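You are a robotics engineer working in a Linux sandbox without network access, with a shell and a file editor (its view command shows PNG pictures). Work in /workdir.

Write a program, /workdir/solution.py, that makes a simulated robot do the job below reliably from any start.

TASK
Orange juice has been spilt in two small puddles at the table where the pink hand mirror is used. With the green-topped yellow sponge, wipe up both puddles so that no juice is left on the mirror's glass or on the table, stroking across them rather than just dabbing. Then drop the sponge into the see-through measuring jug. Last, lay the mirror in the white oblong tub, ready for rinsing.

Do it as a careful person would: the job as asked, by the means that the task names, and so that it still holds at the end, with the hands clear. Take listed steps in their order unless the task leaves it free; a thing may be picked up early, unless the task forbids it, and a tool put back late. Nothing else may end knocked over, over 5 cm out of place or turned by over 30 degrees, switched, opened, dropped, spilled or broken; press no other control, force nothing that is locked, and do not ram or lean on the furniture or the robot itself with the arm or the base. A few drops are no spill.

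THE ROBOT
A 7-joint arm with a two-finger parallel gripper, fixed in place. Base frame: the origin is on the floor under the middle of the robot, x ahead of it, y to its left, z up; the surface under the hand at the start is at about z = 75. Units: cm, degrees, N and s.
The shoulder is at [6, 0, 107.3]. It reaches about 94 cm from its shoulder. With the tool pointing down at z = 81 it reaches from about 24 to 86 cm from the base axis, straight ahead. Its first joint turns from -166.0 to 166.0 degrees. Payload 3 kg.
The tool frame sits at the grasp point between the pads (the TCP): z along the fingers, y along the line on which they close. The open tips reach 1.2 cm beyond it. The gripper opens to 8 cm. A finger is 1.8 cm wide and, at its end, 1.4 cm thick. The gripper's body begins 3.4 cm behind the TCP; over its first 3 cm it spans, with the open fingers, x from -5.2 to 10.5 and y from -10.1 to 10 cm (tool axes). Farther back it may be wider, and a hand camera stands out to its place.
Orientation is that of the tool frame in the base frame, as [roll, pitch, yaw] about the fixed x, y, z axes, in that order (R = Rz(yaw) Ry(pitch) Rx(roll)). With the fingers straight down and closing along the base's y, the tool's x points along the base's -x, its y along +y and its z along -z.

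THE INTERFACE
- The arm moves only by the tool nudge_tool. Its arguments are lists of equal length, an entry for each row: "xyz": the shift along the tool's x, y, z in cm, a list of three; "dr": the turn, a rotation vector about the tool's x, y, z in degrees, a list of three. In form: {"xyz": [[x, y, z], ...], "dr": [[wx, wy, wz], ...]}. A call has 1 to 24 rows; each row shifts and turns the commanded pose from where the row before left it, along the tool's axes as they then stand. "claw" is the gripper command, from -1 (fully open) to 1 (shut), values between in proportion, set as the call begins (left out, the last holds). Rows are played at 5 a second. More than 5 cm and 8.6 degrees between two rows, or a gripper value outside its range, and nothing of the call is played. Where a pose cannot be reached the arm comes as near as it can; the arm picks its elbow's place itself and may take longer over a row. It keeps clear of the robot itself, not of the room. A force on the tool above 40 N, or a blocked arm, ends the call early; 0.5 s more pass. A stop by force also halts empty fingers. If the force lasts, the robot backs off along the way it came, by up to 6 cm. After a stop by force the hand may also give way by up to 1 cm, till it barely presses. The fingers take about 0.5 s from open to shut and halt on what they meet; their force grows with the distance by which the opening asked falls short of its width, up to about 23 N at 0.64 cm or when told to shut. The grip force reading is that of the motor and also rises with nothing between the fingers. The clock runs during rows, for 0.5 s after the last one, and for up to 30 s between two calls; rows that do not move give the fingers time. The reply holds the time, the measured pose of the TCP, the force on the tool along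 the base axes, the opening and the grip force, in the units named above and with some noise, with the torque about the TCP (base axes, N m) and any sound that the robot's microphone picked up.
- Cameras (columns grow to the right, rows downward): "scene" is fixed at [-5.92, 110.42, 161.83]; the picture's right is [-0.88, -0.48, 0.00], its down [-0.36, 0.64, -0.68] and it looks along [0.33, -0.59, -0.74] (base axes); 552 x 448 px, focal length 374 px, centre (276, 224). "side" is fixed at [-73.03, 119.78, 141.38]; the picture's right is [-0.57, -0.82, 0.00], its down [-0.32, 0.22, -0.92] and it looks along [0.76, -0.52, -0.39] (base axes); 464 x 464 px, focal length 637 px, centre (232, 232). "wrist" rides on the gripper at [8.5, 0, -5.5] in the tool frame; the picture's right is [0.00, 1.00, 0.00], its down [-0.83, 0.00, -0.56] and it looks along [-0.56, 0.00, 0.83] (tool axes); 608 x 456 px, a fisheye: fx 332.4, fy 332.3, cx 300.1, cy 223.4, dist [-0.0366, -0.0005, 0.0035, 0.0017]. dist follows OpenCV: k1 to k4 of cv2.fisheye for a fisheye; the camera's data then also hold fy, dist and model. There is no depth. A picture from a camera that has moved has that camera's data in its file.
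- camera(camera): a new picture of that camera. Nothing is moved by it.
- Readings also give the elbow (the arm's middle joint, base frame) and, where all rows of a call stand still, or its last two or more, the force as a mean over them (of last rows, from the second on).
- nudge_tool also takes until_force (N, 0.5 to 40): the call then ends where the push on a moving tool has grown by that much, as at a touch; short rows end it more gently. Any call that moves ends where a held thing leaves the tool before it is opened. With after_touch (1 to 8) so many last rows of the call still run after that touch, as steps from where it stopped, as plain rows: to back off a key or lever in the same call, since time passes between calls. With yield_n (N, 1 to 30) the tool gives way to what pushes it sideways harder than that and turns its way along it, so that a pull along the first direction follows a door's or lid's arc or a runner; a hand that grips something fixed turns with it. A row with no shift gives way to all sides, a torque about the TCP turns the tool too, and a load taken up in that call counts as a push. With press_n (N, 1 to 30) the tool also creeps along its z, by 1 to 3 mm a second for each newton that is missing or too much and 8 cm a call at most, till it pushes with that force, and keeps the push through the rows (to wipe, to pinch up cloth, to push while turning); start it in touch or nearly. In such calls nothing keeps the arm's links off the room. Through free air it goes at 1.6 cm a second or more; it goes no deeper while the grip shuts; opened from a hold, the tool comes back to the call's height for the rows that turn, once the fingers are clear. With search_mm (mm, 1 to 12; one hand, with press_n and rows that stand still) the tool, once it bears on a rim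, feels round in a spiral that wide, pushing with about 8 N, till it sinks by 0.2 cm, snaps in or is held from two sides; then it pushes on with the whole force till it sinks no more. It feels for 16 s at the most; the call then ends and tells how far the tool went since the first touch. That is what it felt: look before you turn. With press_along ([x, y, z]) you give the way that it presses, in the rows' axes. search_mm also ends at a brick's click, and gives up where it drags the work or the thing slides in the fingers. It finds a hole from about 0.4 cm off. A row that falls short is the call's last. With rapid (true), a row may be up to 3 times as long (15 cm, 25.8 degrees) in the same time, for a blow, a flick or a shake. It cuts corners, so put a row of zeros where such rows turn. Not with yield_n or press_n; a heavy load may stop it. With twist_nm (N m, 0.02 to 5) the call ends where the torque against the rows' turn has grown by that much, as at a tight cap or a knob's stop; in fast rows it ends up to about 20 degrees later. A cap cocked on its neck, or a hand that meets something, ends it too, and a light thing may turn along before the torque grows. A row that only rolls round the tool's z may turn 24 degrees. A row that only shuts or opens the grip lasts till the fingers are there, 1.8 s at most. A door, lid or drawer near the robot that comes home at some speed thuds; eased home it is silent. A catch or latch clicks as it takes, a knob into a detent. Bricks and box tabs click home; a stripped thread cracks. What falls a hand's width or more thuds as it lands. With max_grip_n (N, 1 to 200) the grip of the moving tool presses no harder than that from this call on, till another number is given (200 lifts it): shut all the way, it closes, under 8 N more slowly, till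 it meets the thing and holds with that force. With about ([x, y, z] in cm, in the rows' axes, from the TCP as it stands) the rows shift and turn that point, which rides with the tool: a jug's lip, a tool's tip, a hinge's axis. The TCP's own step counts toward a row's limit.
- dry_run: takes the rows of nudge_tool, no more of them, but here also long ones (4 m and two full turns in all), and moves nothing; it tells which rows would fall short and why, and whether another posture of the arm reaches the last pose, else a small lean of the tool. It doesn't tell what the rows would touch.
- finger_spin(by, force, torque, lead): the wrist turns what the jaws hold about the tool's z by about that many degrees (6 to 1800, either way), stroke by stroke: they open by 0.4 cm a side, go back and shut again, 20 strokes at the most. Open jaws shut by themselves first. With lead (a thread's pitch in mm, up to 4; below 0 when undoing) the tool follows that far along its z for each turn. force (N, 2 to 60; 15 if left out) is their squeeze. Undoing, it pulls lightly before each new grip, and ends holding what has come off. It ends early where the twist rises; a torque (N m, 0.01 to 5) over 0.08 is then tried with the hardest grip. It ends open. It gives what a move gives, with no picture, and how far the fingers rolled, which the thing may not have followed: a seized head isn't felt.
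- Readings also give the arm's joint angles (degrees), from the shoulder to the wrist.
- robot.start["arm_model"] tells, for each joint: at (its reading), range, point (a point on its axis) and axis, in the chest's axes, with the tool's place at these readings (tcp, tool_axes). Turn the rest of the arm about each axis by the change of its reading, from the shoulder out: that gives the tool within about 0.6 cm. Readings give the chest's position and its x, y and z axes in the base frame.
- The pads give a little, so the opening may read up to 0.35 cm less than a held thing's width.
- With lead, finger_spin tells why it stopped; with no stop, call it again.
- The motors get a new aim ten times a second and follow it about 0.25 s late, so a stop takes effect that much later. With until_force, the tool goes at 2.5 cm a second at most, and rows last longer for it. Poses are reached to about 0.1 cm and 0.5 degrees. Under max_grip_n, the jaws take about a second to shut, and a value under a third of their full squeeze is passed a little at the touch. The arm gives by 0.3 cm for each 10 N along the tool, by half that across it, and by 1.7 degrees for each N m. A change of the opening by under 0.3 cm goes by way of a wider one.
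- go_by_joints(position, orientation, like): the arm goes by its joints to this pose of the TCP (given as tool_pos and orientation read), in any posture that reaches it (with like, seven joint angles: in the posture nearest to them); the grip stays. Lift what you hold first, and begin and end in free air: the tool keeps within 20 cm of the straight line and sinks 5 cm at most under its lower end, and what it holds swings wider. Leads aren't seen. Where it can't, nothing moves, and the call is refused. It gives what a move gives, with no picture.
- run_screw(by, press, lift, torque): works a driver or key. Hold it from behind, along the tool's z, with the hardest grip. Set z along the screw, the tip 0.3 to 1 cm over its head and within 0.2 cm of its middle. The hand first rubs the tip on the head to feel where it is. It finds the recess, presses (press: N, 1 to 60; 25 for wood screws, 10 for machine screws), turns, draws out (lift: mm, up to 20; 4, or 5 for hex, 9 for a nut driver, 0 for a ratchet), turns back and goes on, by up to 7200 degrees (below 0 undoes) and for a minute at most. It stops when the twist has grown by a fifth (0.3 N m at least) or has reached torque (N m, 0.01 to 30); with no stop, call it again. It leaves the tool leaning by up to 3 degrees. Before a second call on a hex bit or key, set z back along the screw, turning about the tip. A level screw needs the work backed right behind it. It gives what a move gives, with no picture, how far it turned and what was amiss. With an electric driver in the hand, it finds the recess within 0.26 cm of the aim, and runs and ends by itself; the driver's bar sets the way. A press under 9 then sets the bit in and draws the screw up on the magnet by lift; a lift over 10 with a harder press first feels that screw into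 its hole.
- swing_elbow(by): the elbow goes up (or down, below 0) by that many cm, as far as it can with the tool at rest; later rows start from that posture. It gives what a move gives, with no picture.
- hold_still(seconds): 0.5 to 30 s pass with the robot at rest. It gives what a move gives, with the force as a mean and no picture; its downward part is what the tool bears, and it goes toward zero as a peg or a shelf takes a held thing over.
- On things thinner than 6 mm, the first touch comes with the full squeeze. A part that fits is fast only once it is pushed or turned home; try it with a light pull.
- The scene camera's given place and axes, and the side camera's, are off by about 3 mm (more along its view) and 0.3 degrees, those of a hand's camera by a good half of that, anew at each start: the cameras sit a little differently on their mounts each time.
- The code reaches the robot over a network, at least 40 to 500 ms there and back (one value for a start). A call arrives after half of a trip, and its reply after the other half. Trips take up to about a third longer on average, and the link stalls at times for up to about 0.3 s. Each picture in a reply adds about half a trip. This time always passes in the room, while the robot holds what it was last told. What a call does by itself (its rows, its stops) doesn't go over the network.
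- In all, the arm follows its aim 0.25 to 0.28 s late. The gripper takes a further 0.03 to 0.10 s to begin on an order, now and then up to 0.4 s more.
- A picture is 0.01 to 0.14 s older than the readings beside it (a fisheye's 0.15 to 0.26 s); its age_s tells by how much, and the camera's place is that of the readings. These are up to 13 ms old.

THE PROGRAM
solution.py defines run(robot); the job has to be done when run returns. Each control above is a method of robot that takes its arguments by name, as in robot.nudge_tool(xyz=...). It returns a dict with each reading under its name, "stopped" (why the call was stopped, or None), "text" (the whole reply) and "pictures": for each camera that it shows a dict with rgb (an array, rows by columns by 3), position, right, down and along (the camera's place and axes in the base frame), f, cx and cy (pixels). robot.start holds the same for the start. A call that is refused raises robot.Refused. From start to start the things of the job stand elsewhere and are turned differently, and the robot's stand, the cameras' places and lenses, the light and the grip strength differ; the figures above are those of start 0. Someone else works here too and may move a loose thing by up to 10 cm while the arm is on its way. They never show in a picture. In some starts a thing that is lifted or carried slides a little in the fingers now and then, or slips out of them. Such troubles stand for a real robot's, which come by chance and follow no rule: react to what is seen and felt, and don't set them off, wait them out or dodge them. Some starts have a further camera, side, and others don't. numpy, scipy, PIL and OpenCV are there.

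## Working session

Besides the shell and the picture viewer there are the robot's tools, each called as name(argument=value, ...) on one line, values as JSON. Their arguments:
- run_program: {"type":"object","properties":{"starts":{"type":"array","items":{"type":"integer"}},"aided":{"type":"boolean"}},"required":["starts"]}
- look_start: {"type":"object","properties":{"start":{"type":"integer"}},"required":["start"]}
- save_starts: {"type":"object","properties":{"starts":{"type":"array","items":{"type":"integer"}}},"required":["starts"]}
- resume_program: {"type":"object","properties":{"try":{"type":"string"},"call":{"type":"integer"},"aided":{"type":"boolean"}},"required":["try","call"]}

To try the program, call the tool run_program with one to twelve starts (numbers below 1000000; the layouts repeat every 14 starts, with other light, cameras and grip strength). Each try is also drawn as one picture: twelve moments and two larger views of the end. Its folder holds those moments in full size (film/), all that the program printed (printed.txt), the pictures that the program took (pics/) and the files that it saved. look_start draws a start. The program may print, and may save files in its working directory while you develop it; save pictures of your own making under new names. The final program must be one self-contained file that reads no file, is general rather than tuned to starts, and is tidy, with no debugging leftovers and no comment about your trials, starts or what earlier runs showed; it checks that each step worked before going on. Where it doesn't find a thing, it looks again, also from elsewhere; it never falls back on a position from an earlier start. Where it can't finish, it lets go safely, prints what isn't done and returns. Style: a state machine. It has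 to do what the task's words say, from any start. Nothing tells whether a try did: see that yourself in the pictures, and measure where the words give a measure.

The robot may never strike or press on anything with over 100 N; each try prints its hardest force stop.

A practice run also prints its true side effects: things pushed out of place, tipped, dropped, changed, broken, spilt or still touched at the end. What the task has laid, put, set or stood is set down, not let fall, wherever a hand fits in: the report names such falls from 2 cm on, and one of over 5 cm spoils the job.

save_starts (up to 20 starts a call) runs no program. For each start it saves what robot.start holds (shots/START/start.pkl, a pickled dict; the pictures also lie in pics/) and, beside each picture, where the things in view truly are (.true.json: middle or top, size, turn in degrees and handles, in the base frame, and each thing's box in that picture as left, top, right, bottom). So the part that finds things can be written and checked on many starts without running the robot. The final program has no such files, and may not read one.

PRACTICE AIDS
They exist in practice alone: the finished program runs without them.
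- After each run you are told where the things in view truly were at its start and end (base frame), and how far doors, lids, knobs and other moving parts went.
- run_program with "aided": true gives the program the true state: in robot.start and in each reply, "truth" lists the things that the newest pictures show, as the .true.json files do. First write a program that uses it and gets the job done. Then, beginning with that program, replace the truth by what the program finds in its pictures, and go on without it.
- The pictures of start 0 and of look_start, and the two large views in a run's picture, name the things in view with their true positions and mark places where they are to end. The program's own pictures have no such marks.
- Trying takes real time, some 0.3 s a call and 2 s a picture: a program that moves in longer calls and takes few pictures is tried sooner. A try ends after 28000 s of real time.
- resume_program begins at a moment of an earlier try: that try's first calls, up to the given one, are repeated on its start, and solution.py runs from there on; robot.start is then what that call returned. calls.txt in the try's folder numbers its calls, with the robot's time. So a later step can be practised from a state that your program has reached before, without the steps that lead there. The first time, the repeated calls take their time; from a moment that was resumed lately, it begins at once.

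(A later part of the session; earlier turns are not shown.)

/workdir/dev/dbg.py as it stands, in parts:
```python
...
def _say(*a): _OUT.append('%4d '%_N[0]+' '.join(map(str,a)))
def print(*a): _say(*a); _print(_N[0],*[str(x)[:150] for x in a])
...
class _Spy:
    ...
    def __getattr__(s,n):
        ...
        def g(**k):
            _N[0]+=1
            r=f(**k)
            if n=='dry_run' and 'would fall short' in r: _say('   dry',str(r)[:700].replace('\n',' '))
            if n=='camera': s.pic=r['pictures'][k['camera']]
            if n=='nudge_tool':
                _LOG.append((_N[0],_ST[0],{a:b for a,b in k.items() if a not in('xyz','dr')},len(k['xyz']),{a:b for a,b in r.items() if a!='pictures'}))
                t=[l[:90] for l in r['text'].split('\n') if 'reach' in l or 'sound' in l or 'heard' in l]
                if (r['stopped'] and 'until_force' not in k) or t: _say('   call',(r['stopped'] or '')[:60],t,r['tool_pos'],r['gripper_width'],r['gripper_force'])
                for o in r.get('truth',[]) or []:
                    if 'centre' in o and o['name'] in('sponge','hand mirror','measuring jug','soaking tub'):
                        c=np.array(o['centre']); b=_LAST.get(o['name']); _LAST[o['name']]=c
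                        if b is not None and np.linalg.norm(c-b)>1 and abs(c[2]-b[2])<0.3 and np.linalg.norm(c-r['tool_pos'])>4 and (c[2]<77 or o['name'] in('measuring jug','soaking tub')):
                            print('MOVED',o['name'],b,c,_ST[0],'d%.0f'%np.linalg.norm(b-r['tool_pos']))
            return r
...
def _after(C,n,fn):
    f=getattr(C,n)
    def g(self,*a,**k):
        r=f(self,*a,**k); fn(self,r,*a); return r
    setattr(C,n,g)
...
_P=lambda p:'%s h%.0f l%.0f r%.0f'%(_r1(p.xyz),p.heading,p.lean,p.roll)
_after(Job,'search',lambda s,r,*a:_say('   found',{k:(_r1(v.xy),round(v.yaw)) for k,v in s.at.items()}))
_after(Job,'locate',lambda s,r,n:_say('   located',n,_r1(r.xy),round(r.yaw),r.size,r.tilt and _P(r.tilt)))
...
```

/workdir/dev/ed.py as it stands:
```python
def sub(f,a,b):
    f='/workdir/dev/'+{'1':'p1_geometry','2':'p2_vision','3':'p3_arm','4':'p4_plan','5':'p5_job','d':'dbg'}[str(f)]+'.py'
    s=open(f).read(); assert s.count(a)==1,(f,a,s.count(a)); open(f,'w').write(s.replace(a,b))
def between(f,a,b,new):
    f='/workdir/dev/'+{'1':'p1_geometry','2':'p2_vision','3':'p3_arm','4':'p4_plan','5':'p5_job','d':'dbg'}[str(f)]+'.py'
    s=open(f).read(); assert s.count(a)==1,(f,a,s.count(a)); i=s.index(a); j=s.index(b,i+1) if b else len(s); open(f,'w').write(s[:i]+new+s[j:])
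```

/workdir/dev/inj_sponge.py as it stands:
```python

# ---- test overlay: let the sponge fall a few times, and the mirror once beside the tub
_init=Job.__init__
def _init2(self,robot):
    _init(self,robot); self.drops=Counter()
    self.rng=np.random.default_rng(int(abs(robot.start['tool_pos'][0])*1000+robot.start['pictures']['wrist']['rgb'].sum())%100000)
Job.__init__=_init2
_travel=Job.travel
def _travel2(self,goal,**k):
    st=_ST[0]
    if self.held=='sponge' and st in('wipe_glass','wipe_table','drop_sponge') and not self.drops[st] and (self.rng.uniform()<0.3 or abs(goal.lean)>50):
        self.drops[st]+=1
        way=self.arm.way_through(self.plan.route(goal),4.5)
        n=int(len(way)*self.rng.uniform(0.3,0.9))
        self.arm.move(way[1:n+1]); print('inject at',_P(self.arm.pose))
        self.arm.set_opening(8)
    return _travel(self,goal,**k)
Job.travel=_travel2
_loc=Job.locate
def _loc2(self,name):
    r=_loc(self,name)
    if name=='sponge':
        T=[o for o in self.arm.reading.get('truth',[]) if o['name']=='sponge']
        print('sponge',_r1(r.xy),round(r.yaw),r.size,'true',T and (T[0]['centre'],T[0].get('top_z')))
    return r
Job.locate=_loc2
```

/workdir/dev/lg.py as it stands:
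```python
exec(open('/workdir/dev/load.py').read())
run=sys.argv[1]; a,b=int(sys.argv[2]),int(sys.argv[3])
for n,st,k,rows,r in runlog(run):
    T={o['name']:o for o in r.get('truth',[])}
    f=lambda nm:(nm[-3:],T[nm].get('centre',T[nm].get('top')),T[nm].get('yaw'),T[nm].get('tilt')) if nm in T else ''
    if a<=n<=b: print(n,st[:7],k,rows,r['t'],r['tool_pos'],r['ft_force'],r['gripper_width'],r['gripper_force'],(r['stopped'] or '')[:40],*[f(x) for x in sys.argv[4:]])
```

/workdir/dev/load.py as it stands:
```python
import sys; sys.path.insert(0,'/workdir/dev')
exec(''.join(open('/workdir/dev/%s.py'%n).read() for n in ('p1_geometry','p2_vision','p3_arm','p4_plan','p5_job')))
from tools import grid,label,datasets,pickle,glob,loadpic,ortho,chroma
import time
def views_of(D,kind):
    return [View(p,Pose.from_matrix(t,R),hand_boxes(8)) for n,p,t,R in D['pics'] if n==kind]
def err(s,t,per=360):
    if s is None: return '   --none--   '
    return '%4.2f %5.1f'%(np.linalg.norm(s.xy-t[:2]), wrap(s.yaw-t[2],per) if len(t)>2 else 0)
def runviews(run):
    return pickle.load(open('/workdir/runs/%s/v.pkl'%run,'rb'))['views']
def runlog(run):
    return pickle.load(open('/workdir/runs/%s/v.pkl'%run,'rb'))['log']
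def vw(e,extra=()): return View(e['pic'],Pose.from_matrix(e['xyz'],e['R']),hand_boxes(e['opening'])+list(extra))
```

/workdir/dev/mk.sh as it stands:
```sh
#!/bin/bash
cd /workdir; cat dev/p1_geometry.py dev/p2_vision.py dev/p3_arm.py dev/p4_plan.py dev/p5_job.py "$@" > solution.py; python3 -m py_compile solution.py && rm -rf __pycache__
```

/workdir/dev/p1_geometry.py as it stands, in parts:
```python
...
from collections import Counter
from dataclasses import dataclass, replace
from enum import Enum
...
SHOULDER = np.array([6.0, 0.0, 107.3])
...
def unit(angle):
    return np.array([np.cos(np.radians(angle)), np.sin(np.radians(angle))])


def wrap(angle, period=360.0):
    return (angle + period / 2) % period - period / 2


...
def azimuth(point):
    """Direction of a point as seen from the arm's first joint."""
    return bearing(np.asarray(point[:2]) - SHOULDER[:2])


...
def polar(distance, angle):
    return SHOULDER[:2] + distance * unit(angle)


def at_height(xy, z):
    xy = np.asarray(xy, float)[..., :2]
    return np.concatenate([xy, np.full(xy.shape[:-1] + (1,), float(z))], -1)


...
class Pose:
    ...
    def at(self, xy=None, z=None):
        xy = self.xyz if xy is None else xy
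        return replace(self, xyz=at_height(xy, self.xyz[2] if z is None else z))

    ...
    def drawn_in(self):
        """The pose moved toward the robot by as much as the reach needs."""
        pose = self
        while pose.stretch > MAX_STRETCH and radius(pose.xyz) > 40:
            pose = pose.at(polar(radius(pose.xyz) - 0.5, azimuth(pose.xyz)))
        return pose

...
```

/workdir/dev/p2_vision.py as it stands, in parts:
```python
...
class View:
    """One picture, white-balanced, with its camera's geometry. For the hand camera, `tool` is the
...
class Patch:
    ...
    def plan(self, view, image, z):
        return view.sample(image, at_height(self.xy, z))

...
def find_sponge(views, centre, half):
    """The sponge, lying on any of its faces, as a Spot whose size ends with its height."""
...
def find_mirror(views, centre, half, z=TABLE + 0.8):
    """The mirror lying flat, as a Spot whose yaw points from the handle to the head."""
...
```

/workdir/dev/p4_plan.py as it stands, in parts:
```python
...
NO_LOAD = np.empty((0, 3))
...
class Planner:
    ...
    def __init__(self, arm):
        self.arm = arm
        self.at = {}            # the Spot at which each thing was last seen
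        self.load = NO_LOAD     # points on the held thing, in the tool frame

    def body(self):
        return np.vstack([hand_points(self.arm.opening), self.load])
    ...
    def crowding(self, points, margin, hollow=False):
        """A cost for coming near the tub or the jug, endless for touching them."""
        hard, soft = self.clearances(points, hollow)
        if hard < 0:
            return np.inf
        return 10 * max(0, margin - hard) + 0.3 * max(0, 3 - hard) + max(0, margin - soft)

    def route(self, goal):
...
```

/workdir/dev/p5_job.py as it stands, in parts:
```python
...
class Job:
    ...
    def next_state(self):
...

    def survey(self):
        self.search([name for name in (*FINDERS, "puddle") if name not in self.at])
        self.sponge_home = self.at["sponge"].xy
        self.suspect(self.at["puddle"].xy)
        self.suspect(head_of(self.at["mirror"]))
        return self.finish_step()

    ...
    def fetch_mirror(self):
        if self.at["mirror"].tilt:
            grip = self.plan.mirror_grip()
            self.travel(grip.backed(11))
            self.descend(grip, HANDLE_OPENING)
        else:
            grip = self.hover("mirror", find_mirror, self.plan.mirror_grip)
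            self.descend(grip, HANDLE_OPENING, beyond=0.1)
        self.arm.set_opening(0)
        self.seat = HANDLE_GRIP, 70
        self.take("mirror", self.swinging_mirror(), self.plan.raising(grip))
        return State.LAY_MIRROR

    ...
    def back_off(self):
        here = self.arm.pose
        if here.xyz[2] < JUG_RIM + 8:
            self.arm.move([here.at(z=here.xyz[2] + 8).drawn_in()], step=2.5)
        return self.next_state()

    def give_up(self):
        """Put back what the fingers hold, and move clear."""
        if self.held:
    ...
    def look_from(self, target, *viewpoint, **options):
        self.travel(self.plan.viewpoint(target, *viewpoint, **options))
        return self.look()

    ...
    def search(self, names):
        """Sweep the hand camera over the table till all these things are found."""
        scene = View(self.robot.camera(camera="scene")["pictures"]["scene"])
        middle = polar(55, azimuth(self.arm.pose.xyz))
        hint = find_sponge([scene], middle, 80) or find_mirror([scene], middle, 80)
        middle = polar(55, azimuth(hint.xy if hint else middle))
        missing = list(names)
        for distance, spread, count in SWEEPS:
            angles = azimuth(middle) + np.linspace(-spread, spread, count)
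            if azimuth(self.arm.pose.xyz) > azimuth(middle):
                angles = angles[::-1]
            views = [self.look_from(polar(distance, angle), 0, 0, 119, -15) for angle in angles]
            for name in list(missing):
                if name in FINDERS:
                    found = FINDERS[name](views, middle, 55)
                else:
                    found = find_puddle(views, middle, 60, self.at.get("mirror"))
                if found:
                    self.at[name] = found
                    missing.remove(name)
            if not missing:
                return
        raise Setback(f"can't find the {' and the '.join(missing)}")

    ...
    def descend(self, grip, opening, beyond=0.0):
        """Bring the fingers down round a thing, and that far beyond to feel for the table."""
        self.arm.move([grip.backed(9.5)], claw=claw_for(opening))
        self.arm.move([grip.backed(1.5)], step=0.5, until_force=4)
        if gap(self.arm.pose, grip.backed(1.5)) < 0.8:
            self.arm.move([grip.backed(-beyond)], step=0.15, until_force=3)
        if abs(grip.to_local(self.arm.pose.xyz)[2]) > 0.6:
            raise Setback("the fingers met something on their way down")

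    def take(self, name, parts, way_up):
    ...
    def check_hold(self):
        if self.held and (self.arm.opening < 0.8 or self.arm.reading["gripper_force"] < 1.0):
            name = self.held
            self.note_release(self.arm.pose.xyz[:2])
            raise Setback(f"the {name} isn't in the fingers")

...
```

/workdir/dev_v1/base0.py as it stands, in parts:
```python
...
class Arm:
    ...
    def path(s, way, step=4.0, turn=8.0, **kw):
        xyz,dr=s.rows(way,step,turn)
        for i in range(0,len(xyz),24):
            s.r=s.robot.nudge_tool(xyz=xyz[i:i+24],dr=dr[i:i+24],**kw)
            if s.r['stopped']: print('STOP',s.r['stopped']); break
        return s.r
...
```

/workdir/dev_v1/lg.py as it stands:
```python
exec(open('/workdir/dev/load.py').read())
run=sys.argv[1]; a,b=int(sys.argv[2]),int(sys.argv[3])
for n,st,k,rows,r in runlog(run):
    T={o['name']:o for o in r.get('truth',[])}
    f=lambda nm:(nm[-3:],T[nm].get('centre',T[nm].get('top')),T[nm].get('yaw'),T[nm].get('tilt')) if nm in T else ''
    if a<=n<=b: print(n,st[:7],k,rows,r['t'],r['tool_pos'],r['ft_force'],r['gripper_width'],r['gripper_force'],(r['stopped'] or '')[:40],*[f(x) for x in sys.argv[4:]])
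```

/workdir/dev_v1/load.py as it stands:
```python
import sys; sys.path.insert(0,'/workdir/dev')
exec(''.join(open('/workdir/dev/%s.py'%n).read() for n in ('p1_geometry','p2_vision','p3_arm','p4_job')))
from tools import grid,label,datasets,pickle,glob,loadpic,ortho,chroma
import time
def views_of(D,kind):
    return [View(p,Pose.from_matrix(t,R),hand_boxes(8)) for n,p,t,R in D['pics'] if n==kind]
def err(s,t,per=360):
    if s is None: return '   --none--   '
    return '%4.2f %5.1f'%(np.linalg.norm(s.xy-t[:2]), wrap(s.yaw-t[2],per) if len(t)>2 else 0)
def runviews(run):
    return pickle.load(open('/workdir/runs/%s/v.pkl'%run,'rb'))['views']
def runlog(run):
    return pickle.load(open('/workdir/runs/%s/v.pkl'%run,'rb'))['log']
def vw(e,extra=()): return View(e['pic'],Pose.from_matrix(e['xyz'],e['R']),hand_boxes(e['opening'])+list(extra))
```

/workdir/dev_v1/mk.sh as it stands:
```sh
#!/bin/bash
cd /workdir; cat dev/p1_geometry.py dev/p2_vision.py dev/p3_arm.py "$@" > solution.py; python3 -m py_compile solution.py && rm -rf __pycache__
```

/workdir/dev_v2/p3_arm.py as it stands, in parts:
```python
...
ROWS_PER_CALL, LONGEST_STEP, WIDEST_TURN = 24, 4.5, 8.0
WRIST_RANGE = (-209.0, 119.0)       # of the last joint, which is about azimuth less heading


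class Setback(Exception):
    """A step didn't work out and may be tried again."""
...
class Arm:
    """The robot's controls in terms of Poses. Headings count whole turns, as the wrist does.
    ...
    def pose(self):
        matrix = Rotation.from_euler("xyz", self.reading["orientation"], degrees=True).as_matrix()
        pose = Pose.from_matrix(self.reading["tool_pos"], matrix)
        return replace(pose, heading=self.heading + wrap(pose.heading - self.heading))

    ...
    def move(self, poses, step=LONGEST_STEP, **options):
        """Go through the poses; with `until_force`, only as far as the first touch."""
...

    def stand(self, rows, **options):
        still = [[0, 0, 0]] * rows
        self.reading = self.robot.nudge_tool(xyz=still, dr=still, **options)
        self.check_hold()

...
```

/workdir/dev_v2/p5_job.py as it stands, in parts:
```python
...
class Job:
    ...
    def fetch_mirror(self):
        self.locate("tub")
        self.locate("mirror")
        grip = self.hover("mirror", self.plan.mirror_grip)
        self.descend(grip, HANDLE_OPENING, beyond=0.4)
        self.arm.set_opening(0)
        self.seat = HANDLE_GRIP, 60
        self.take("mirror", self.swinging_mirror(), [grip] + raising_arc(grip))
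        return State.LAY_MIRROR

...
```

View /workdir/tmp/a.png

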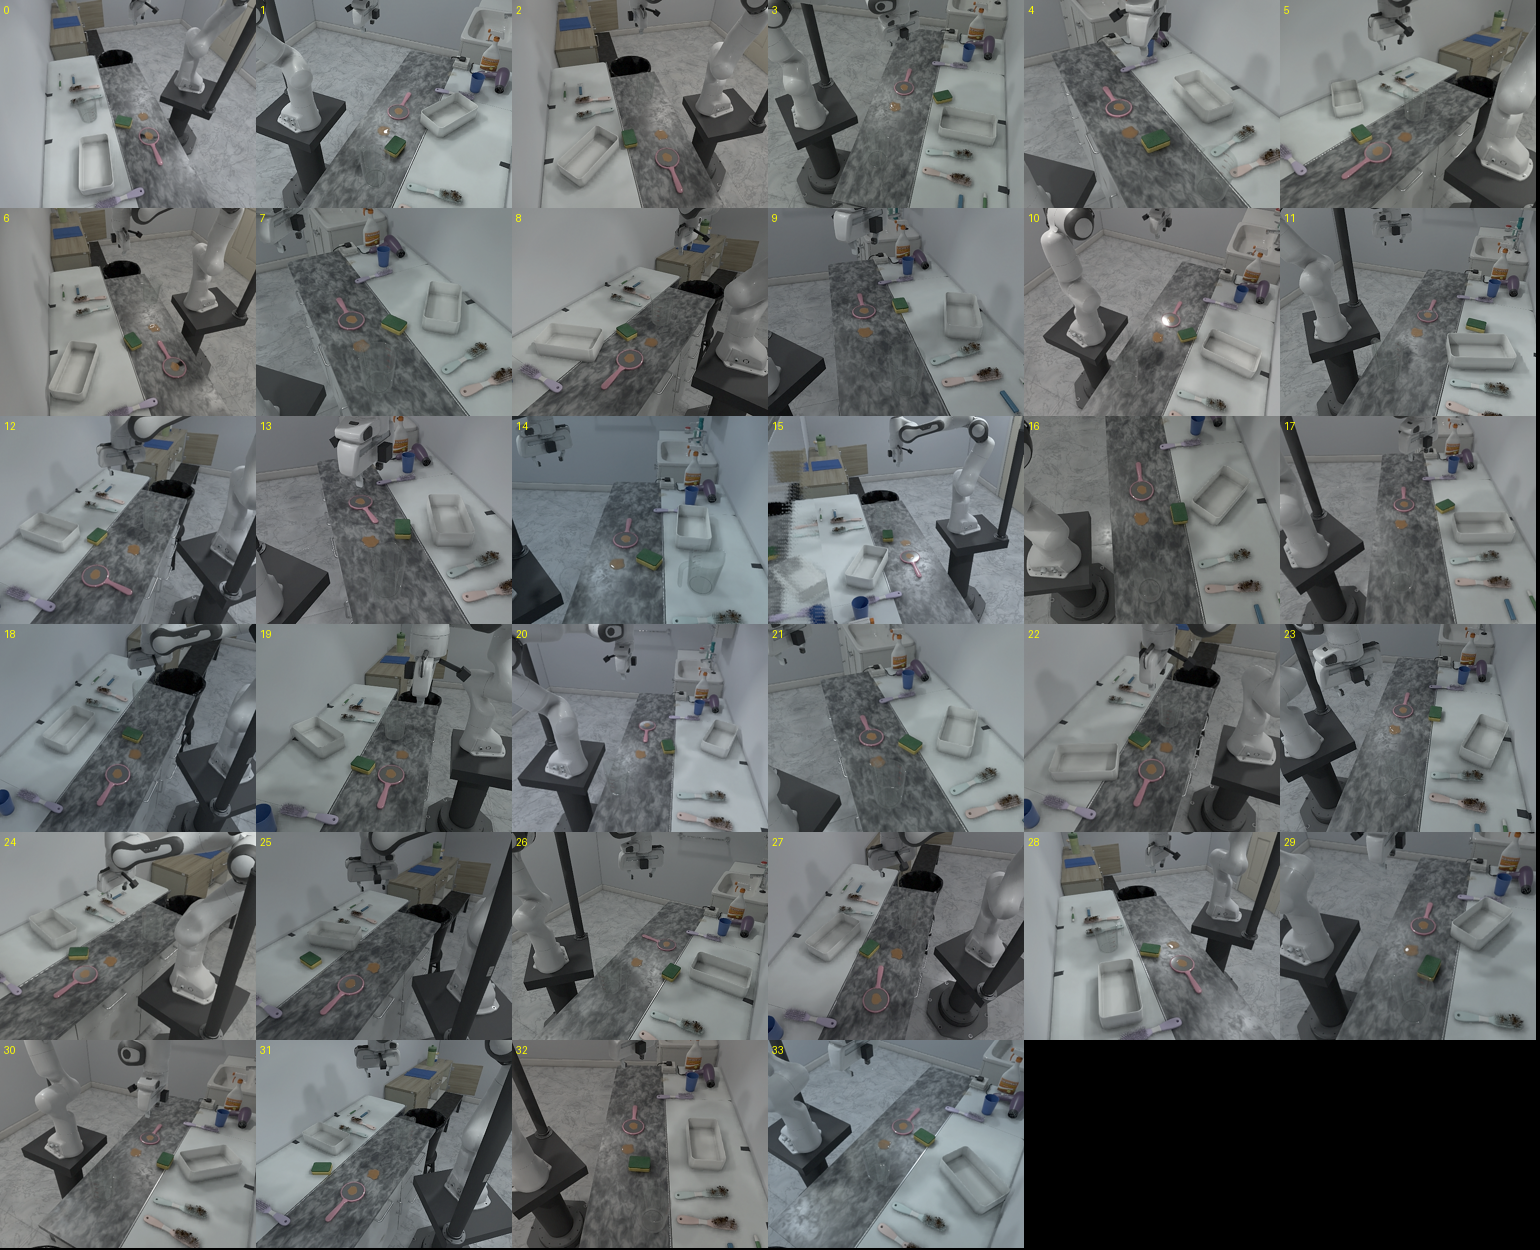

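```bash
cd /workdir; export OMP_NUM_THREADS=1; python3 - <<'E'
exec(open('/workdir/dev/load.py').read())
import os
def off(r): return abs((np.array(r['elbow'][:2])-SHOULDER[:2])@unit(azimuth(r['tool_pos'])+90))
for d in sorted(glob.glob('runs/01[89]*')+glob.glob('runs/021*')):
    L=runlog(os.path.basename(d)); o=[off(r) for *_,r in L]
    k=int(np.argmax(o)); print(d[5:],round(max(o),1),L[k][1],round(min(r['elbow'][2] for *_,r in L)),round(max(azimuth(r['tool_pos']) for n,s,*_,r in L if s!='survey' or 'start14' in d or 'start17' in d)),end=' | ')
print()
for s in range(34):
    d=pickle.load(open('shots/%d/start.pkl'%s,'rb')); v=View(d['pictures']['scene']); m=polar(55,azimuth(d['tool_pos']))
    a=find_sponge([v],m,80); b=find_mirror([v],m,80)
    import json
    T={o['name']:o for o in json.load(open('shots/%d/pics/000_scene.true.json'%s))['things']}
    az={k:round(azimuth(o.get('centre',o.get('top')))) for k,o in T.items() if k in('sponge','hand mirror','measuring jug','soaking tub')}
    print(s,'off %.0f'%off(d),'az%.0f'%azimuth(d['tool_pos']),a and round(azimuth(a.xy)),b and round(azimuth(b.xy)),list(az.values()))
E
grep -n "grip\|Setback" runs/021_start16/log.txt | tail -8; python3 dev/lg.py 021_start16 262 268 'measuring jug' | cut -c1-250
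```

```text
018_start0 9.6 wipe_glass 109 95 | 018_start1 9.8 fetch_mirror 122 43 | 018_start11 10.2 fetch_mirror 117 95 | 018_start13 8.9 fetch_mirror 119 96 | 018_start2 10.7 fetch_mirror 121 50 | 018_start6 4.6 drop_sponge 109 56 | 018_start9 18.8 fetch_mirror 108 93 | 019_start10 9.1 drop_sponge 123 50 | 019_start12 3.9 drop_sponge 109 97 | 019_start3 12.9 fetch_mirror 117 93 | 019_start4 15.5 fetch_mirror 112 93 | 019_start5 7.8 fetch_mirror 116 53 | 019_start7 12.4 fetch_mirror 113 93 | 019_start8 18.0 fetch_mirror 126 52 | 021_start14 28.2 survey 115 120 | 021_start15 10.4 fetch_mirror 122 48 | 021_start16 8.8 check_jug 130 45 | 021_start17 0.8 survey 139 118 | 
0 off 1 az29 70 90 [70, 56, 91, 77]
1 off 1 az52 1 37 [1, -21, 36, 24]
2 off 1 az-30 16 45 [15, -27, 44, 16]
3 off 0 az74 70 88 [70, 22, 88, 53]
4 off 0 az54 54 87 [55, 28, 88, 60]
5 off 0 az18 33 47 [33, 4, 48, 15]
6 off 0 az-10 23 46 [24, -21, 46, 22]
7 off 9 az95 66 88 [66, 47, 88, 59]
8 off 0 az-24 18 44 [18, -6, 44, 30]
9 off 0 az51 73 87 [73, 31, 88, 55]
10 off 0 az69 25 46 [24, -25, 44, 15]
11 off 10 az103 67 84 [66, 23, 84, 50]
12 off 0 az62 68 92 [66, 48, 92, 67]
13 off 1 az44 66 88 [65, 36, 87, 59]
14 off 26 az117 70 91 [70, 56, 91, 77]
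15 off 3 az-32 None 37 [1, -21, 36, 24]
16 off 0 az45 16 44 [15, -27, 44, 16]
17 off 0 az68 None 87 [70, 22, 88, 53]
18 off 0 az43 55 87 [55, 28, 88, 60]
19 off 0 az60 34 48 [33, 4, 48, 15]
20 off 1 az44 22 None [24, -21, 46, 22]
21 off 7 az106 66 88 [66, 47, 88, 59]
22 off 0 az35 18 44 [18, -6, 44, 30]
23 off 2 az36 74 88 [73, 31, 88, 55]
24 off 1 az14 25 45 [24, -25, 44, 15]
25 off 0 az54 67 84 [66, 23, 84, 50]
26 off 1 az83 66 None [66, 48, 92, 67]
27 off 0 az52 65 87 [65, 36, 87, 59]
28 off 0 az53 70 91 [70, 56, 91, 77]
29 off 0 az14 1 37 [1, -21, 36, 24]
30 off 0 az3 14 43 [15, -27, 44, 16]
31 off 0 az43 70 88 [70, 22, 88, 53]
32 off 0 az78 55 88 [55, 28, 88, 60]
33 off 3 az18 33 48 [33, 4, 48, 15]
100: 313    grip [51.5, -8.0, 77.2] h-3 l0 r0 [1.5, -2.5]
101: 315 Setback in taking the sponge: the fingers met something on their way down.
108: 333    grip [51.5, -8.0, 77.2] h-4 l0 r0 [1.7, -2.3]
109: 337    grip [51.5, -8.0, 77.2] h-3 l0 r0 [1.7, -2.3]
110: 339 Setback in taking the sponge: the fingers met something on their way down.
117: 357    grip [51.4, -8.0, 77.2] h-3 l0 r0 [1.6, -2.4]
118: 361    grip [51.5, -8.0, 77.2] h-4 l0 r0 [1.6, -2.4]
119: 363 Setback in taking the sponge: the fingers met something on their way down.
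262 fetch_s {'claw': -1.0} 4 347.7 [51.28, -7.92, 88.19] [0.4, 1.2, -0.1] 7.96 0.1  ('jug', [41.8, -18.2, 82.2], 6.0, 0)
266 fetch_s {'claw': -1.0} 1 350.5 [51.42, -8.15, 86.75] [-0.1, 0.0, 0.2] 7.96 0.0  ('jug', [41.8, -18.2, 82.2], 6.0, 0)
267 fetch_s {'until_force': 4} 17 352.4 [51.5, -8.03, 84.85] [0.3, -0.5, -0.7] 7.96 0.2 stopped in row 6: the force on the tool  ('jug', [41.7, -18.2, 82.2], 6.0, 0)
268 back_of {} 4 353.8 [51.34, -7.97, 92.84] [0.0, 0.1, 0.5] 7.96 0.0  ('jug', [41.7, -18.2, 82.2], 6.0, 0)
```

```bash
cd /workdir; python3 - <<'E'
exec(open('/workdir/dev/ed.py').read())
sub(3,'''WRIST_RANGE = (-209.0, 119.0)       # of the last joint, which is about azimuth less heading
''','''WRIST_RANGE = (-209.0, 119.0)       # of the last joint, which is about azimuth less heading
WIDEST_AZIMUTH = 110.0              # farther round, the mast on the robot's stand is in the way
''')
sub(3,'''    def stand(self, rows, **options):''','''    def straighten(self):
        """If the elbow lies to one side, go to a high pose in the posture with the elbow on top."""
        here = self.pose
        sideways = (self.reading["elbow"][:2] - SHOULDER[:2]) @ unit(azimuth(here.xyz) + 90)
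        if abs(sideways) < 12:
            return
        angle = float(np.clip(azimuth(here.xyz), -75, 75))
        self.move([here.at(z=max(here.xyz[2], 108)).drawn_in()])
        with suppress(self.robot.Refused):
            self.reading = self.robot.go_by_joints(
                position=at_height(polar(45, angle), 114).tolist(),
                orientation=[180, 0, wrap(angle + 180)], like=[angle, -10, 0, 118, 0, 72, 0])
            self.heading = angle
            self.check_hold()

    def stand(self, rows, **options):''')
sub(1,"from dataclasses","from contextlib import suppress\nfrom dataclasses")
sub(5,'''    def survey(self):
''','''    def survey(self):
        self.arm.straighten()
''')
sub(5,'''            self.arm.move([here.at(z=here.xyz[2] + 8).drawn_in()], step=2.5)
        return self.next_state()
''','''            self.arm.move([here.at(z=here.xyz[2] + 8).drawn_in()], step=2.5)
        if self.held != "mirror":
            self.arm.straighten()
        return self.next_state()
''')
between(5,'''            angles = azimuth(middle) + np.linspace''','''            for name in list(missing):''','''            centre = np.clip(azimuth(middle), spread - WIDEST_AZIMUTH, WIDEST_AZIMUTH - spread)
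            angles = centre + np.linspace(-spread, spread, count)
            if azimuth(self.arm.pose.xyz) > centre:
                angles = angles[::-1]
            views = [self.look_from(polar(distance, angle), 0, 0, 119, -15) for angle in angles]
''')
sub(4,'''        self.load = NO_LOAD     # points on the held thing, in the tool frame
''','''        self.load = NO_LOAD     # points on the held thing, in the tool frame
        self.wariness = 1       # of the jug's handle, which can't be seen; it grows with each bump
''')
sub(4,'''        return 10 * max(0, margin - hard) + 0.3 * max(0, 3 - hard) + max(0, margin - soft)
''','''        return (10 * max(0, margin - hard) + 0.3 * max(0, 3 - hard)
                + self.wariness * max(0, margin - soft))
''')
sub(5,'''            raise Setback("the fingers met something on their way down")
''','''            self.plan.wariness += 4
            raise Setback("the hand met something on its way down")
''')
sub('d',"""str(r)[:700]""","""r['text'][:200]""")
sub('d',"""_after(Job,'search',""","""_after(Arm,'straighten',lambda s,r:_say('   posture',s.reading['joint angles']))
_after(Job,'search',""")
E
dev/mk.sh dev/dbg.py dev/inj_sponge.py
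```

```text
(no output)
```

run_program(starts=[14,17,16,21], aided=true)

```text
start 14: the program ran to its end; ended at 28 s after 61 calls; force stops 0; side effects: none; picture: runs/025_start14/film.png
truly, at the start (base frame, cm): sponge middle [26.4, 56.1, 76.6]; measuring jug middle [47.3, 61.1, 82.2], turned -111.0 degrees; hand mirror middle [5.0, 61.5, 75.6], turned -45.0 degrees; soaking tub top [25.3, 85.4, 75.3], turned 129.0 degrees
truly, at the end (base frame, cm): sponge middle [26.4, 56.1, 76.6]; measuring jug middle [47.3, 61.1, 82.2], turned -111.0 degrees; hand mirror middle [5.0, 61.5, 75.6], turned -45.0 degrees; soaking tub top [25.3, 85.4, 75.3], turned 129.0 degrees
12 Setback in finding the things: the hand can't get a view.
24 Setback in finding the things: the hand can't get a view.
36 Setback in finding the things: the hand can't get a view.
48 Setback in finding the things: the hand can't get a view.
60 Setback in finding the things: the hand can't get a view.
61 Not done: finding the things, wiping the mirror's glass, wiping the table, dropping the sponge into the jug, laying the mirror in the tub.

start 17: the program ran to its end; ended at 398 s after 280 calls; force stops 1, the hardest at 40 N; side effects: none; picture: runs/025_start17/film.png
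truly, at the start (base frame, cm): sponge middle [30.8, 67.8, 76.6]; measuring jug middle [46.6, 16.4, 82.2], turned -59.0 degrees; hand mirror middle [8.5, 58.0, 75.6], turned -45.0 degrees; soaking tub top [54.8, 64.5, 75.3], turned -136.0 degrees
truly, at the end (base frame, cm): sponge middle [46.0, 17.8, 79.6]; measuring jug middle [46.6, 16.4, 82.2], turned -59.0 degrees; hand mirror middle [54.8, 64.7, 76.0], turned 43.0 degrees; soaking tub top [54.8, 64.5, 75.3], turned -136.0 degrees; flat hair tangle middle [64.5, 51.0, 78.2]; round hair tangle middle [66.7, 54.3, 78.2]; mint hairbrush middle [61.8, 48.0, 76.4], turned 51.0 degrees; soaking tub middle [54.8, 64.5, 78.7], turned -136.0 degrees; long hair tangle middle [73.6, 43.0, 78.2]; small hair tangle middle [77.2, 45.3, 78.2]; pink hairbrush middle [70.5, 39.7, 76.4], turned 40.0 degrees; brush-cleaning rake middle [84.9, 35.3, 75.7], turned -45.0 degrees; old toothbrush middle [91.9, 42.5, 75.8], turned -45.0 degrees
truly, parts that move: centre table drawer slides from 0 (shut) to 344 (open) mm: 0 at the start, 0 to 0 on the way, 0 at the end; top right table drawer slides from 0 (shut) to 344 (open) mm: 0 at the start, 0 to 0 on the way, 0 at the end; middle right table drawer slides from 0 (shut) to 344 (open) mm: 0 at the start, 0 to 0 on the way, 0 at the end
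37 sponge [30.5, 67.8] 76 (9.5, 6.5, 3.3) true ([30.8, 67.8, 76.6], 78.2)
87 inject at [20.8, 55.3, 88.9] h83 l-2 r0
88 Setback in wiping the mirror's glass: the sponge isn't in the fingers.
93 sponge [22.5, 54.9] 62 (9.5, 6.5, 3.3) true ([22.6, 54.7, 77.0], 79.1)
134 inject at [30.2, 42.5, 88.4] h88 l-2 r-0
135 Setback in wiping the table: the sponge isn't in the fingers.
140 sponge [29.5, 42.1] 90 (9.5, 6.5, 3.3) true ([29.8, 42.0, 76.6], 78.2)
183 inject at [47.9, 18.6, 99.7] h-5 l-25 r-0
184 Setback in dropping the sponge into the jug: the sponge isn't in the fingers.
218 Setback in taking the mirror: the mirror isn't in the fingers.
280 The job is done.

start 16: the program ran to its end; ended at 597 s after 463 calls; force stops 0; side effects: none; picture: runs/025_start16/film.png
truly, at the start (base frame, cm): sponge middle [57.4, 13.8, 76.6]; measuring jug middle [41.8, -18.2, 82.2], turned 6.0 degrees; hand mirror middle [42.0, 35.0, 75.6], turned -90.0 degrees; soaking tub top [77.4, 20.1, 75.3], turned 42.0 degrees
truly, at the end (base frame, cm): sponge middle [40.1, -18.9, 80.1]; measuring jug middle [41.7, -18.4, 82.2], turned 2.0 degrees; hand mirror middle [77.7, 20.1, 76.0], turned 43.0 degrees; soaking tub top [77.4, 20.1, 75.3], turned 42.0 degrees; soaking tub middle [77.4, 20.1, 78.7], turned 42.0 degrees; round hair tangle middle [80.6, -8.8, 78.2]; flat hair tangle middle [76.7, -9.5, 78.2]; mint hairbrush middle [72.6, -9.8, 76.4], turned 6.0 degrees; long hair tangle middle [77.4, -21.7, 78.2]; small hair tangle middle [81.6, -22.6, 78.2]; pink hairbrush middle [72.9, -21.8, 76.4], turned -5.0 degrees
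truly, parts that move: centre table drawer slides from 0 (shut) to 344 (open) mm: 0 at the start, 0 to 0 on the way, 0 at the end; top right table drawer slides from 0 (shut) to 344 (open) mm: 0 at the start, 0 to 0 on the way, 0 at the end
37 sponge [57.4, 13.7] 91 (9.5, 6.5, 3.3) true ([57.4, 13.8, 76.6], 78.2)
47 rest None
64 sponge [55.9, 15.3] 46 (9.5, 6.5, 3.3) true ([55.9, 15.4, 76.6], 78.2)
86 inject at [40.0, 31.5, 83.3] h39 l-0 r0
87 Setback in wiping the mirror's glass: the sponge isn't in the fingers.
92 sponge [40.4, 31.7] 37 (9.5, 6.5, 3.3) true ([39.7, 31.3, 77.8], 79.4)
106 rest [1.2, -1.4]
123 sponge [55.2, 10.3] 41 (9.5, 6.5, 3.3) true ([55.1, 10.4, 76.6], 78.2)
190 inject at [51.1, 12.5, 93.7] h31 l-5 r0
191 Setback in wiping the table: the sponge isn't in the fingers.
204 sponge [50.0, 11.5] 29 (9.5, 6.5, 3.3) true ([50.0, 11.6, 76.6], 78.2)
242 inject at [50.9, -8.6, 97.6] h-6 l-2 r-0
243 Setback in dropping the sponge into the jug: the sponge isn't in the fingers.
259 sponge [49.6, -8.9] -8 (9.5, 6.5, 3.3) true ([49.6, -8.8, 76.6], 78.2)
266 Setback in taking the sponge: the hand met something on its way down.
283 sponge [49.6, -8.9] -8 (9.5, 6.5, 3.3) true ([49.6, -8.8, 76.6], 78.2)
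290 Setback in taking the sponge: the hand met something on its way down.
307 sponge [49.6, -8.9] -8 (9.5, 6.5, 3.3) true ([49.6, -8.8, 76.6], 78.2)
314 Setback in taking the sponge: the hand met something on its way down.
331 sponge [49.6, -8.9] -8 (9.5, 6.5, 3.3) true ([49.6, -8.8, 76.6], 78.2)
338 Setback in taking the sponge: the hand met something on its way down.
355 sponge [49.6, -8.9] -8 (9.5, 6.5, 3.3) true ([49.6, -8.8, 76.6], 78.2)
365 rest [-0.0, 0.2]
382 sponge [52.4, 14.2] 164 (9.5, 6.5, 3.3) true ([52.4, 14.3, 76.6], 78.2)
463 The job is done.

start 21: the program ran to its end; ended at 469 s after 308 calls; force stops 0; side effects: none; picture: runs/025_start21/film.png
truly, at the start (base frame, cm): sponge middle [31.4, 56.3, 76.6]; measuring jug middle [32.8, 28.9, 82.2], turned 151.0 degrees; hand mirror middle [8.5, 58.0, 75.6], turned -45.0 degrees; soaking tub top [49.0, 72.2, 75.3], turned -85.0 degrees
truly, at the end (base frame, cm): sponge middle [34.3, 27.0, 80.1]; measuring jug middle [32.8, 28.9, 82.2], turned 151.0 degrees; hand mirror middle [49.0, 72.7, 76.0], turned 94.0 degrees; soaking tub top [49.0, 72.2, 75.3], turned -85.0 degrees; flat hair tangle middle [64.5, 51.0, 78.2]; soaking tub middle [49.0, 72.2, 78.7], turned -85.0 degrees; round hair tangle middle [66.7, 54.3, 78.2]; mint hairbrush middle [61.8, 48.0, 76.4], turned 51.0 degrees; long hair tangle middle [73.6, 43.0, 78.2]; small hair tangle middle [77.2, 45.3, 78.2]; pink hairbrush middle [70.5, 39.7, 76.4], turned 40.0 degrees
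truly, parts that move: centre table drawer slides from 0 (shut) to 344 (open) mm: 0 at the start, 0 to 0 on the way, 0 at the end; top right table drawer slides from 0 (shut) to 344 (open) mm: 0 at the start, 0 to 0 on the way, 0 at the end; top left table drawer slides from 0 (shut) to 344 (open) mm: 0 at the start, 0 to 0 on the way, 0 at the end; middle left table drawer slides from 0 (shut) to 344 (open) mm: 0 at the start, 0 to 0 on the way, 0 at the end
37 sponge [31.4, 56.4] 164 (9.5, 6.5, 3.3) true ([31.4, 56.3, 76.6], 78.2)
53 inject at [20.8, 55.0, 88.6] h83 l-3 r-0
54 Setback in wiping the mirror's glass: the sponge isn't in the fingers.
59 sponge [21.4, 54.7] 73 (9.5, 6.5, 3.3) true ([21.4, 54.5, 77.2], 79.3)
148 inject at [30.9, 48.7, 93.7] h76 l-5 r0
149 Setback in wiping the table: the sponge isn't in the fingers.
166 sponge [26.4, 49.4] 78 (9.5, 3.3, 6.5) true ([26.4, 49.3, 78.2], 81.5)
182 inject at [34.4, 39.2, 97.6] h58 l-2 r0
183 Setback in dropping the sponge into the jug: the sponge isn't in the fingers.
199 sponge [34.3, 39.3] 54 (9.5, 3.3, 6.5) true ([34.3, 39.2, 78.2], 81.5)
210 rest [0.1, -0.9]
227 sponge [29.4, 57.4] -25 (9.5, 3.3, 6.5) true ([29.5, 57.4, 78.2], 81.5)
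308 The job is done.
```

```bash
cd /workdir; head -14 runs/025_start14/log.txt | cut -c1-260; grep -n "grip\|seat" runs/025_start16/log.txt | sed -n '/ 25[0-9] /,$p' | head -24; python3 tmp/s.py 025_start17 2>&1 | tail -5 | cut -c1-250; cat tmp/s.py; grep -n -B3 -A3 "mirror isn't" runs/025_start17/log.txt | cut -c1-200
```

```text
   0 >> survey t=0
   1    posture [35.3, -59.2, 60.1, 130.4, 48.1, 89.7, 76.7]
   7    dry would fall short: row 1 (row 1: the arm would meet the robot's body; short by 9.0 cm and 11.0 degrees; another posture of the arm reaches the last pose)
   8    dry would fall short: row 1 (row 1: the arm would meet the robot's body; short by 12.4 cm and 14.0 degrees; another posture of the arm reaches the last pose)
   9    dry would fall short: row 1 (row 1: the arm would meet the robot's body; short by 5.3 cm and 6.0 degrees; another posture of the arm reaches the last pose)
  10    dry would fall short: row 1 (row 1: the arm would meet the robot's body; short by 16.2 cm and 16.0 degrees; another posture of the arm reaches the last pose)
  11    dry would fall short: row 1 (row 1: the arm would meet the robot's body; short by 1.7 cm and 2.0 degrees; another posture of the arm reaches the last pose)
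  12    dry would fall short: row 1 (row 1: the arm would meet the robot's body; short by 19.8 cm and 16.0 degrees; another posture of the arm reaches the last pose)
  12 Setback in finding the things: the hand can't get a view.
  12 >> back_off t=7
  13    posture [4.7, -68.6, 68.4, 109.6, 51.5, 112.7, -44.9]
  13 >> survey t=7
  14    posture [4.7, -68.6, 68.4, 109.6, 51.5, 112.7, -44.9]
  19    dry would fall short: row 1, 2 (row 1: the arm would meet the robot's body; short by 1.5 cm and 2.0 degrees; another posture of the arm reaches the last pose)
025_start17 46 fetch_sponge {'claw': -0.07250000000000001} stopped in row 2: the held thing left the tool; the commanded pose is now the measured one [30.67, 67.68, 77.22] [0.2, 0.8, 0.2] [68.4, 53.8, 1.9, 81.3, -2.0, 45.1, -5.5]
025_start17 102 fetch_sponge {'claw': -0.07250000000000001} stopped in row 3: the held thing left the tool; the commanded pose is now the measured one [22.64, 54.99, 77.27] [-0.6, 0.2, 0.1] [66.7, 34.1, 5.9, 120.2, -7.4, 25.9, 15.0]
025_start17 149 fetch_sponge {'claw': -0.07250000000000001} stopped in row 4: the held thing left the tool; the commanded pose is now the measured one [29.6, 42.04, 77.23] [0.6, 0.0, -1.2] [52.0, 25.1, 7.0, 138.5, -10.8, 17.2, -22.0]
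025_start17 150 fetch_sponge {} stopped in row 3: the held thing left the tool; the commanded pose is now the measured one [29.66, 42.2, 79.88] [-0.6, -0.1, 3.1] [50.4, 21.1, 8.8, 139.4, -10.0, 19.8, -22.6]
025_start17 218 fetch_mirror {'claw': 1.0} stopped in row 1: the force on the tool passed its limit at 40 N (the readings are from after the stop); the commanded pose is now the measured one [3.11, 63.35, 76.24] [-0.3, 0.0, -0.2] [59.3, 50.5, 35.1, 1
exec(open('/workdir/dev/load.py').read())
for run in sys.argv[1:]:
  for n,st,k,rows,r in runlog(run):
    if r['stopped'] and ('until_force' not in k or 'above' in r['stopped'] or 'block' in r['stopped']) or np.linalg.norm(r['ft_force'])>12: print(run,n,st,k,r['stopped'],r['tool_pos'],r['ft_force'],r['joint angles'])
76- 209    grip [2.8, 63.3, 76.2] h315 l0 r0
77- 214    grip [3.2, 63.5, 76.2] h315 l0 r0
78- 218    call stopped in row 1: the force on the tool passed its limit at  [] [3.11, 63.35, 76.24] 3.46 0.1
79: 218 Setback in taking the mirror: the mirror isn't in the fingers.
80- 218 >> back_off t=308
81- 219    posture [54.5, 42.1, 41.6, 106.2, -37.8, 46.8, -199.1]
82- 219 >> check_mirror t=310
```

```bash
cd /workdir; python3 - <<'E'
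exec(open('/workdir/dev/load.py').read())
import os
for d in sorted(glob.glob('runs/01[89]*')+glob.glob('runs/02[15]*')):
    L=runlog(os.path.basename(d))
    for i,(n,st,k,rows,r) in enumerate(L):
        if st=='fetch_mirror' and k.get('claw')==1.0:
            p=L[i-1][4]
            print(d[5:],n,'touch',p['tool_pos'][2],p['ft_force'][2],(p['stopped'] or '')[18:75],'| shut',r['tool_pos'][2],r['ft_force'],r['gripper_width'],r['gripper_force'],(r['stopped'] or '')[18:50])
E
```

```text
018_start0 169 touch 76.25 0.5 the force on the tool changed by as much as was asked; th | shut 76.23 [-0.3, -0.2, 0.4] 2.54 22.9 
018_start1 160 touch 76.25 0.7 the force on the tool changed by as much as was asked; th | shut 76.25 [-0.5, -0.9, 0.5] 2.58 22.0 
018_start11 187 touch 76.24 0.3 the force on the tool changed by as much as was asked; th | shut 76.26 [0.1, -0.6, 0.0] 2.52 38.0 
018_start13 447 touch 76.23 0.3 the force on the tool changed by as much as was asked; th | shut 76.23 [0.6, 0.5, 0.9] 2.59 21.9 
018_start13 470 touch 76.23 0.6 the force on the tool changed by as much as was asked; th | shut 76.22 [0.9, 0.0, -0.2] 2.62 22.1 
018_start2 192 touch 76.22 0.6 the force on the tool changed by as much as was asked; th | shut 76.23 [0.6, -0.2, 0.9] 2.6 35.0 
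018_start6 156 touch 76.22 0.1 the force on the tool passed its limit at 40 N (the readi | shut 76.23 [0.2, 0.2, 0.4] 2.55 26.2 
018_start9 434 touch 76.22 0.7 the force on the tool changed by as much as was asked; th | shut 76.28 [-0.4, 0.4, 0.7] 2.61 29.1 
018_start9 459 touch 76.22 4.8 the force on the tool changed by as much as was asked; th | shut 76.22 [-1.0, -0.1, -0.7] 2.59 29.2 
019_start10 165 touch 76.25 0.2  the force on the tool changed by as much as was asked; t | shut 76.26 [-0.4, -1.3, 0.3] 2.59 35.5 
019_start12 199 touch 76.24 -0.8  the force on the tool changed by as much as was asked; t | shut 76.26 [-0.8, 0.4, 0.1] 2.56 26.8 
019_start3 165 touch 76.23 0.2  the force on the tool changed by as much as was asked; t | shut 76.24 [-0.2, 0.5, 0.6] 2.56 28.4 
019_start4 157 touch 76.23 -0.4  the force on the tool changed by as much as was asked; t | shut 76.24 [0.1, -0.4, 0.2] 2.57 33.6 
019_start5 157 touch 76.25 -0.6  the force on the tool changed by as much as was asked; t | shut 76.26 [0.6, -0.5, -0.5] 2.55 22.9 
019_start7 165 touch 76.22 0.8  the force on the tool changed by as much as was asked; t | shut 76.23 [-0.6, 0.8, -0.3] 2.62 27.9 
019_start8 192 touch 76.22 0.7  the force on the tool changed by as much as was asked; t | shut 76.22 [1.3, -0.2, -0.1] 2.54 19.8 
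021_start15 247 touch 76.22 1.8  | shut 76.22 [0.3, 1.9, 2.3] 2.52 26.8 
025_start16 437 touch 76.25 0.1  the force on the tool changed by as much as was asked; t | shut 76.27 [-0.9, -0.9, -0.1] 2.48 44.0 
025_start17 218 touch 76.25 1.7  | shut 76.24 [-0.3, 0.0, -0.2] 3.46 0.1 the force on the tool passed its
025_start17 254 touch 76.23 -0.2  the force on the tool changed by as much as was asked; t | shut 76.24 [0.6, 0.5, 0.6] 2.6 33.1 
025_start21 282 touch 76.25 0.2  the force on the tool changed by as much as was asked; t | shut 76.26 [-0.2, 0.0, -0.4] 2.52 36.4 
```

```bash
cd /workdir; python3 - <<'E'
exec(open('/workdir/dev/ed.py').read())
sub(5,"beyond=0.1","beyond=0.4")
sub(5,"step=0.15, until_force=3","step=0.1, until_force=3")
E
grep "grip" runs/025_start16/log.txt | tail -16 | head -11
cat > tmp/x.py <<'E'

def run(robot):
    arm=Arm(robot,lambda:None)
    print(robot.start['elbow'])
    def tr(angle,r,z,like,head=None):
        head=angle if head is None else head
        try:
            arm.reading=robot.go_by_joints(position=at_height(polar(r,angle),z).tolist(),orientation=[180,0,float(wrap(head+180))],**({'like':like} if like else {}))
            print('ok',angle,r,z,like,arm.reading['joint angles'],arm.reading['elbow'],arm.reading['stopped']); return True
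        except robot.Refused as e: print('refused',angle,r,z,like and 1,str(e)[:250])
    for a,r,z in ((75,45,114),(45,45,114),(90,45,114),(60,55,114),(100,45,114),(20,45,114)):
        if tr(a,r,z,[a,-10,0,118,0,72,0]): return
    r=robot.swing_elbow(by=30); print(r['joint angles'],r['elbow'],r['text'][:200])
E
dev/mk.sh tmp/x.py
```

```text
 205    grip [50.0, 11.5, 77.2] h29 l0 r0 [8.5, 12.8]
 209    grip [50.0, 11.5, 77.2] h29 l0 r0 [8.4, 12.8]
 260    grip [51.6, -9.2, 77.2] h-8 l0 r0 [0.8, -3.2]
 264    grip [51.6, -9.2, 77.2] h-8 l0 r0 [0.8, -3.2]
 284    grip [51.6, -9.2, 77.2] h-8 l0 r0 [0.8, -3.2]
 288    grip [51.6, -9.2, 77.2] h-8 l0 r0 [0.9, -3.1]
 308    grip [51.6, -9.2, 77.2] h-8 l0 r0 [0.9, -3.1]
 312    grip [51.6, -9.2, 77.2] h-8 l0 r0 [0.9, -3.1]
 332    grip [51.6, -9.2, 77.2] h-8 l0 r0 [1.0, -3.0]
 336    grip [51.6, -9.1, 77.2] h-8 l0 r0 [1.0, -3.0]
 356    grip [51.6, -9.0, 78.1] h-8 l0 r-18 [1.6, -2.4]
```

run_program(starts=[14], aided=true)

```text
start 14: the program ran to its end; ended at 2 s after 7 calls; force stops 0; side effects: none; picture: runs/026_start14/film.png
truly, at the start (base frame, cm): sponge middle [26.4, 56.1, 76.6]; measuring jug middle [47.3, 61.1, 82.2], turned -111.0 degrees; hand mirror middle [5.0, 61.5, 75.6], turned -45.0 degrees; soaking tub top [25.3, 85.4, 75.3], turned 129.0 degrees
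truly, at the end (base frame, cm): sponge middle [26.4, 56.1, 76.6]; measuring jug middle [47.3, 61.1, 82.2], turned -111.0 degrees; hand mirror middle [5.0, 61.5, 75.6], turned -45.0 degrees; soaking tub top [25.3, 85.4, 75.3], turned 129.0 degrees
[-18.7, -8.72, 126.67]
refused 75 45 114 1 it found no way there; nothing moved
refused 45 45 114 1 it found no way there; nothing moved
refused 90 45 114 1 it found no way there; nothing moved
refused 60 55 114 1 it found no way there; nothing moved
refused 100 45 114 1 it found no way there; nothing moved
refused 20 45 114 1 it found no way there; nothing moved
[41.8, -50.7, 58.6, 131.4, 41.6, 83.4, 82.0] [-14.8, -8.99, 130.73] t: 2.1
tool_pos: [-13.59, 38.72, 111.61]
orientation: [-179.9, 0.0, 179.9]
ft_force: [0.9, 0.5, -0.7]
torque: [-0.04, 0.03, 0.01]
gripper_width: 8.01
gripper_force: 0.1
joint angles: [41.8, -50.7, 58.
```

```bash
cd /workdir; python3 - <<'E'
import pickle, numpy as np
def ray(p,u,v):
    d=np.array(p['right'])*(u-p['cx'])/p['f']+np.array(p['down'])*(v-p['cy'])/p['f']+np.array(p['along']); return np.array(p['position']),d
d=pickle.load(open('shots/14/start.pkl','rb'))['pictures']; e=pickle.load(open('shots/17/start.pkl','rb'))['pictures']
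for p,u,v in((d['scene'],15,293),(d['side'],436,281),(e['scene'],85,213)):
    o,r=ray(p,u,v); print([np.round(o+r*(z-o[2])/r[2],1) for z in(74,76)])
from PIL import Image
W=Image.new('RGB',(1650,940))
for i,(s,c) in enumerate(((14,'scene'),(14,'side'),(14,'wrist'),(21,'side'),(15,'scene'),(23,'scene'))):
    a=pickle.load(open('shots/%d/start.pkl'%s,'rb'))['pictures'][c]['rgb']; a=255*(a/255.)**0.6
    W.paste(Image.fromarray(a.astype('uint8')),((i%3)*540,(i//3)*470))
W.save('tmp/a.png')
E
```

```text
[array([-16.6,  17.1,  74. ]), array([-13.9,  16.8,  76. ])]
[array([-15.9,  15.1,  74. ]), array([-16.7,  19.3,  76. ])]
[array([-16.5,  17.1,  74. ]), array([-14.1,  16.2,  76. ])]
```

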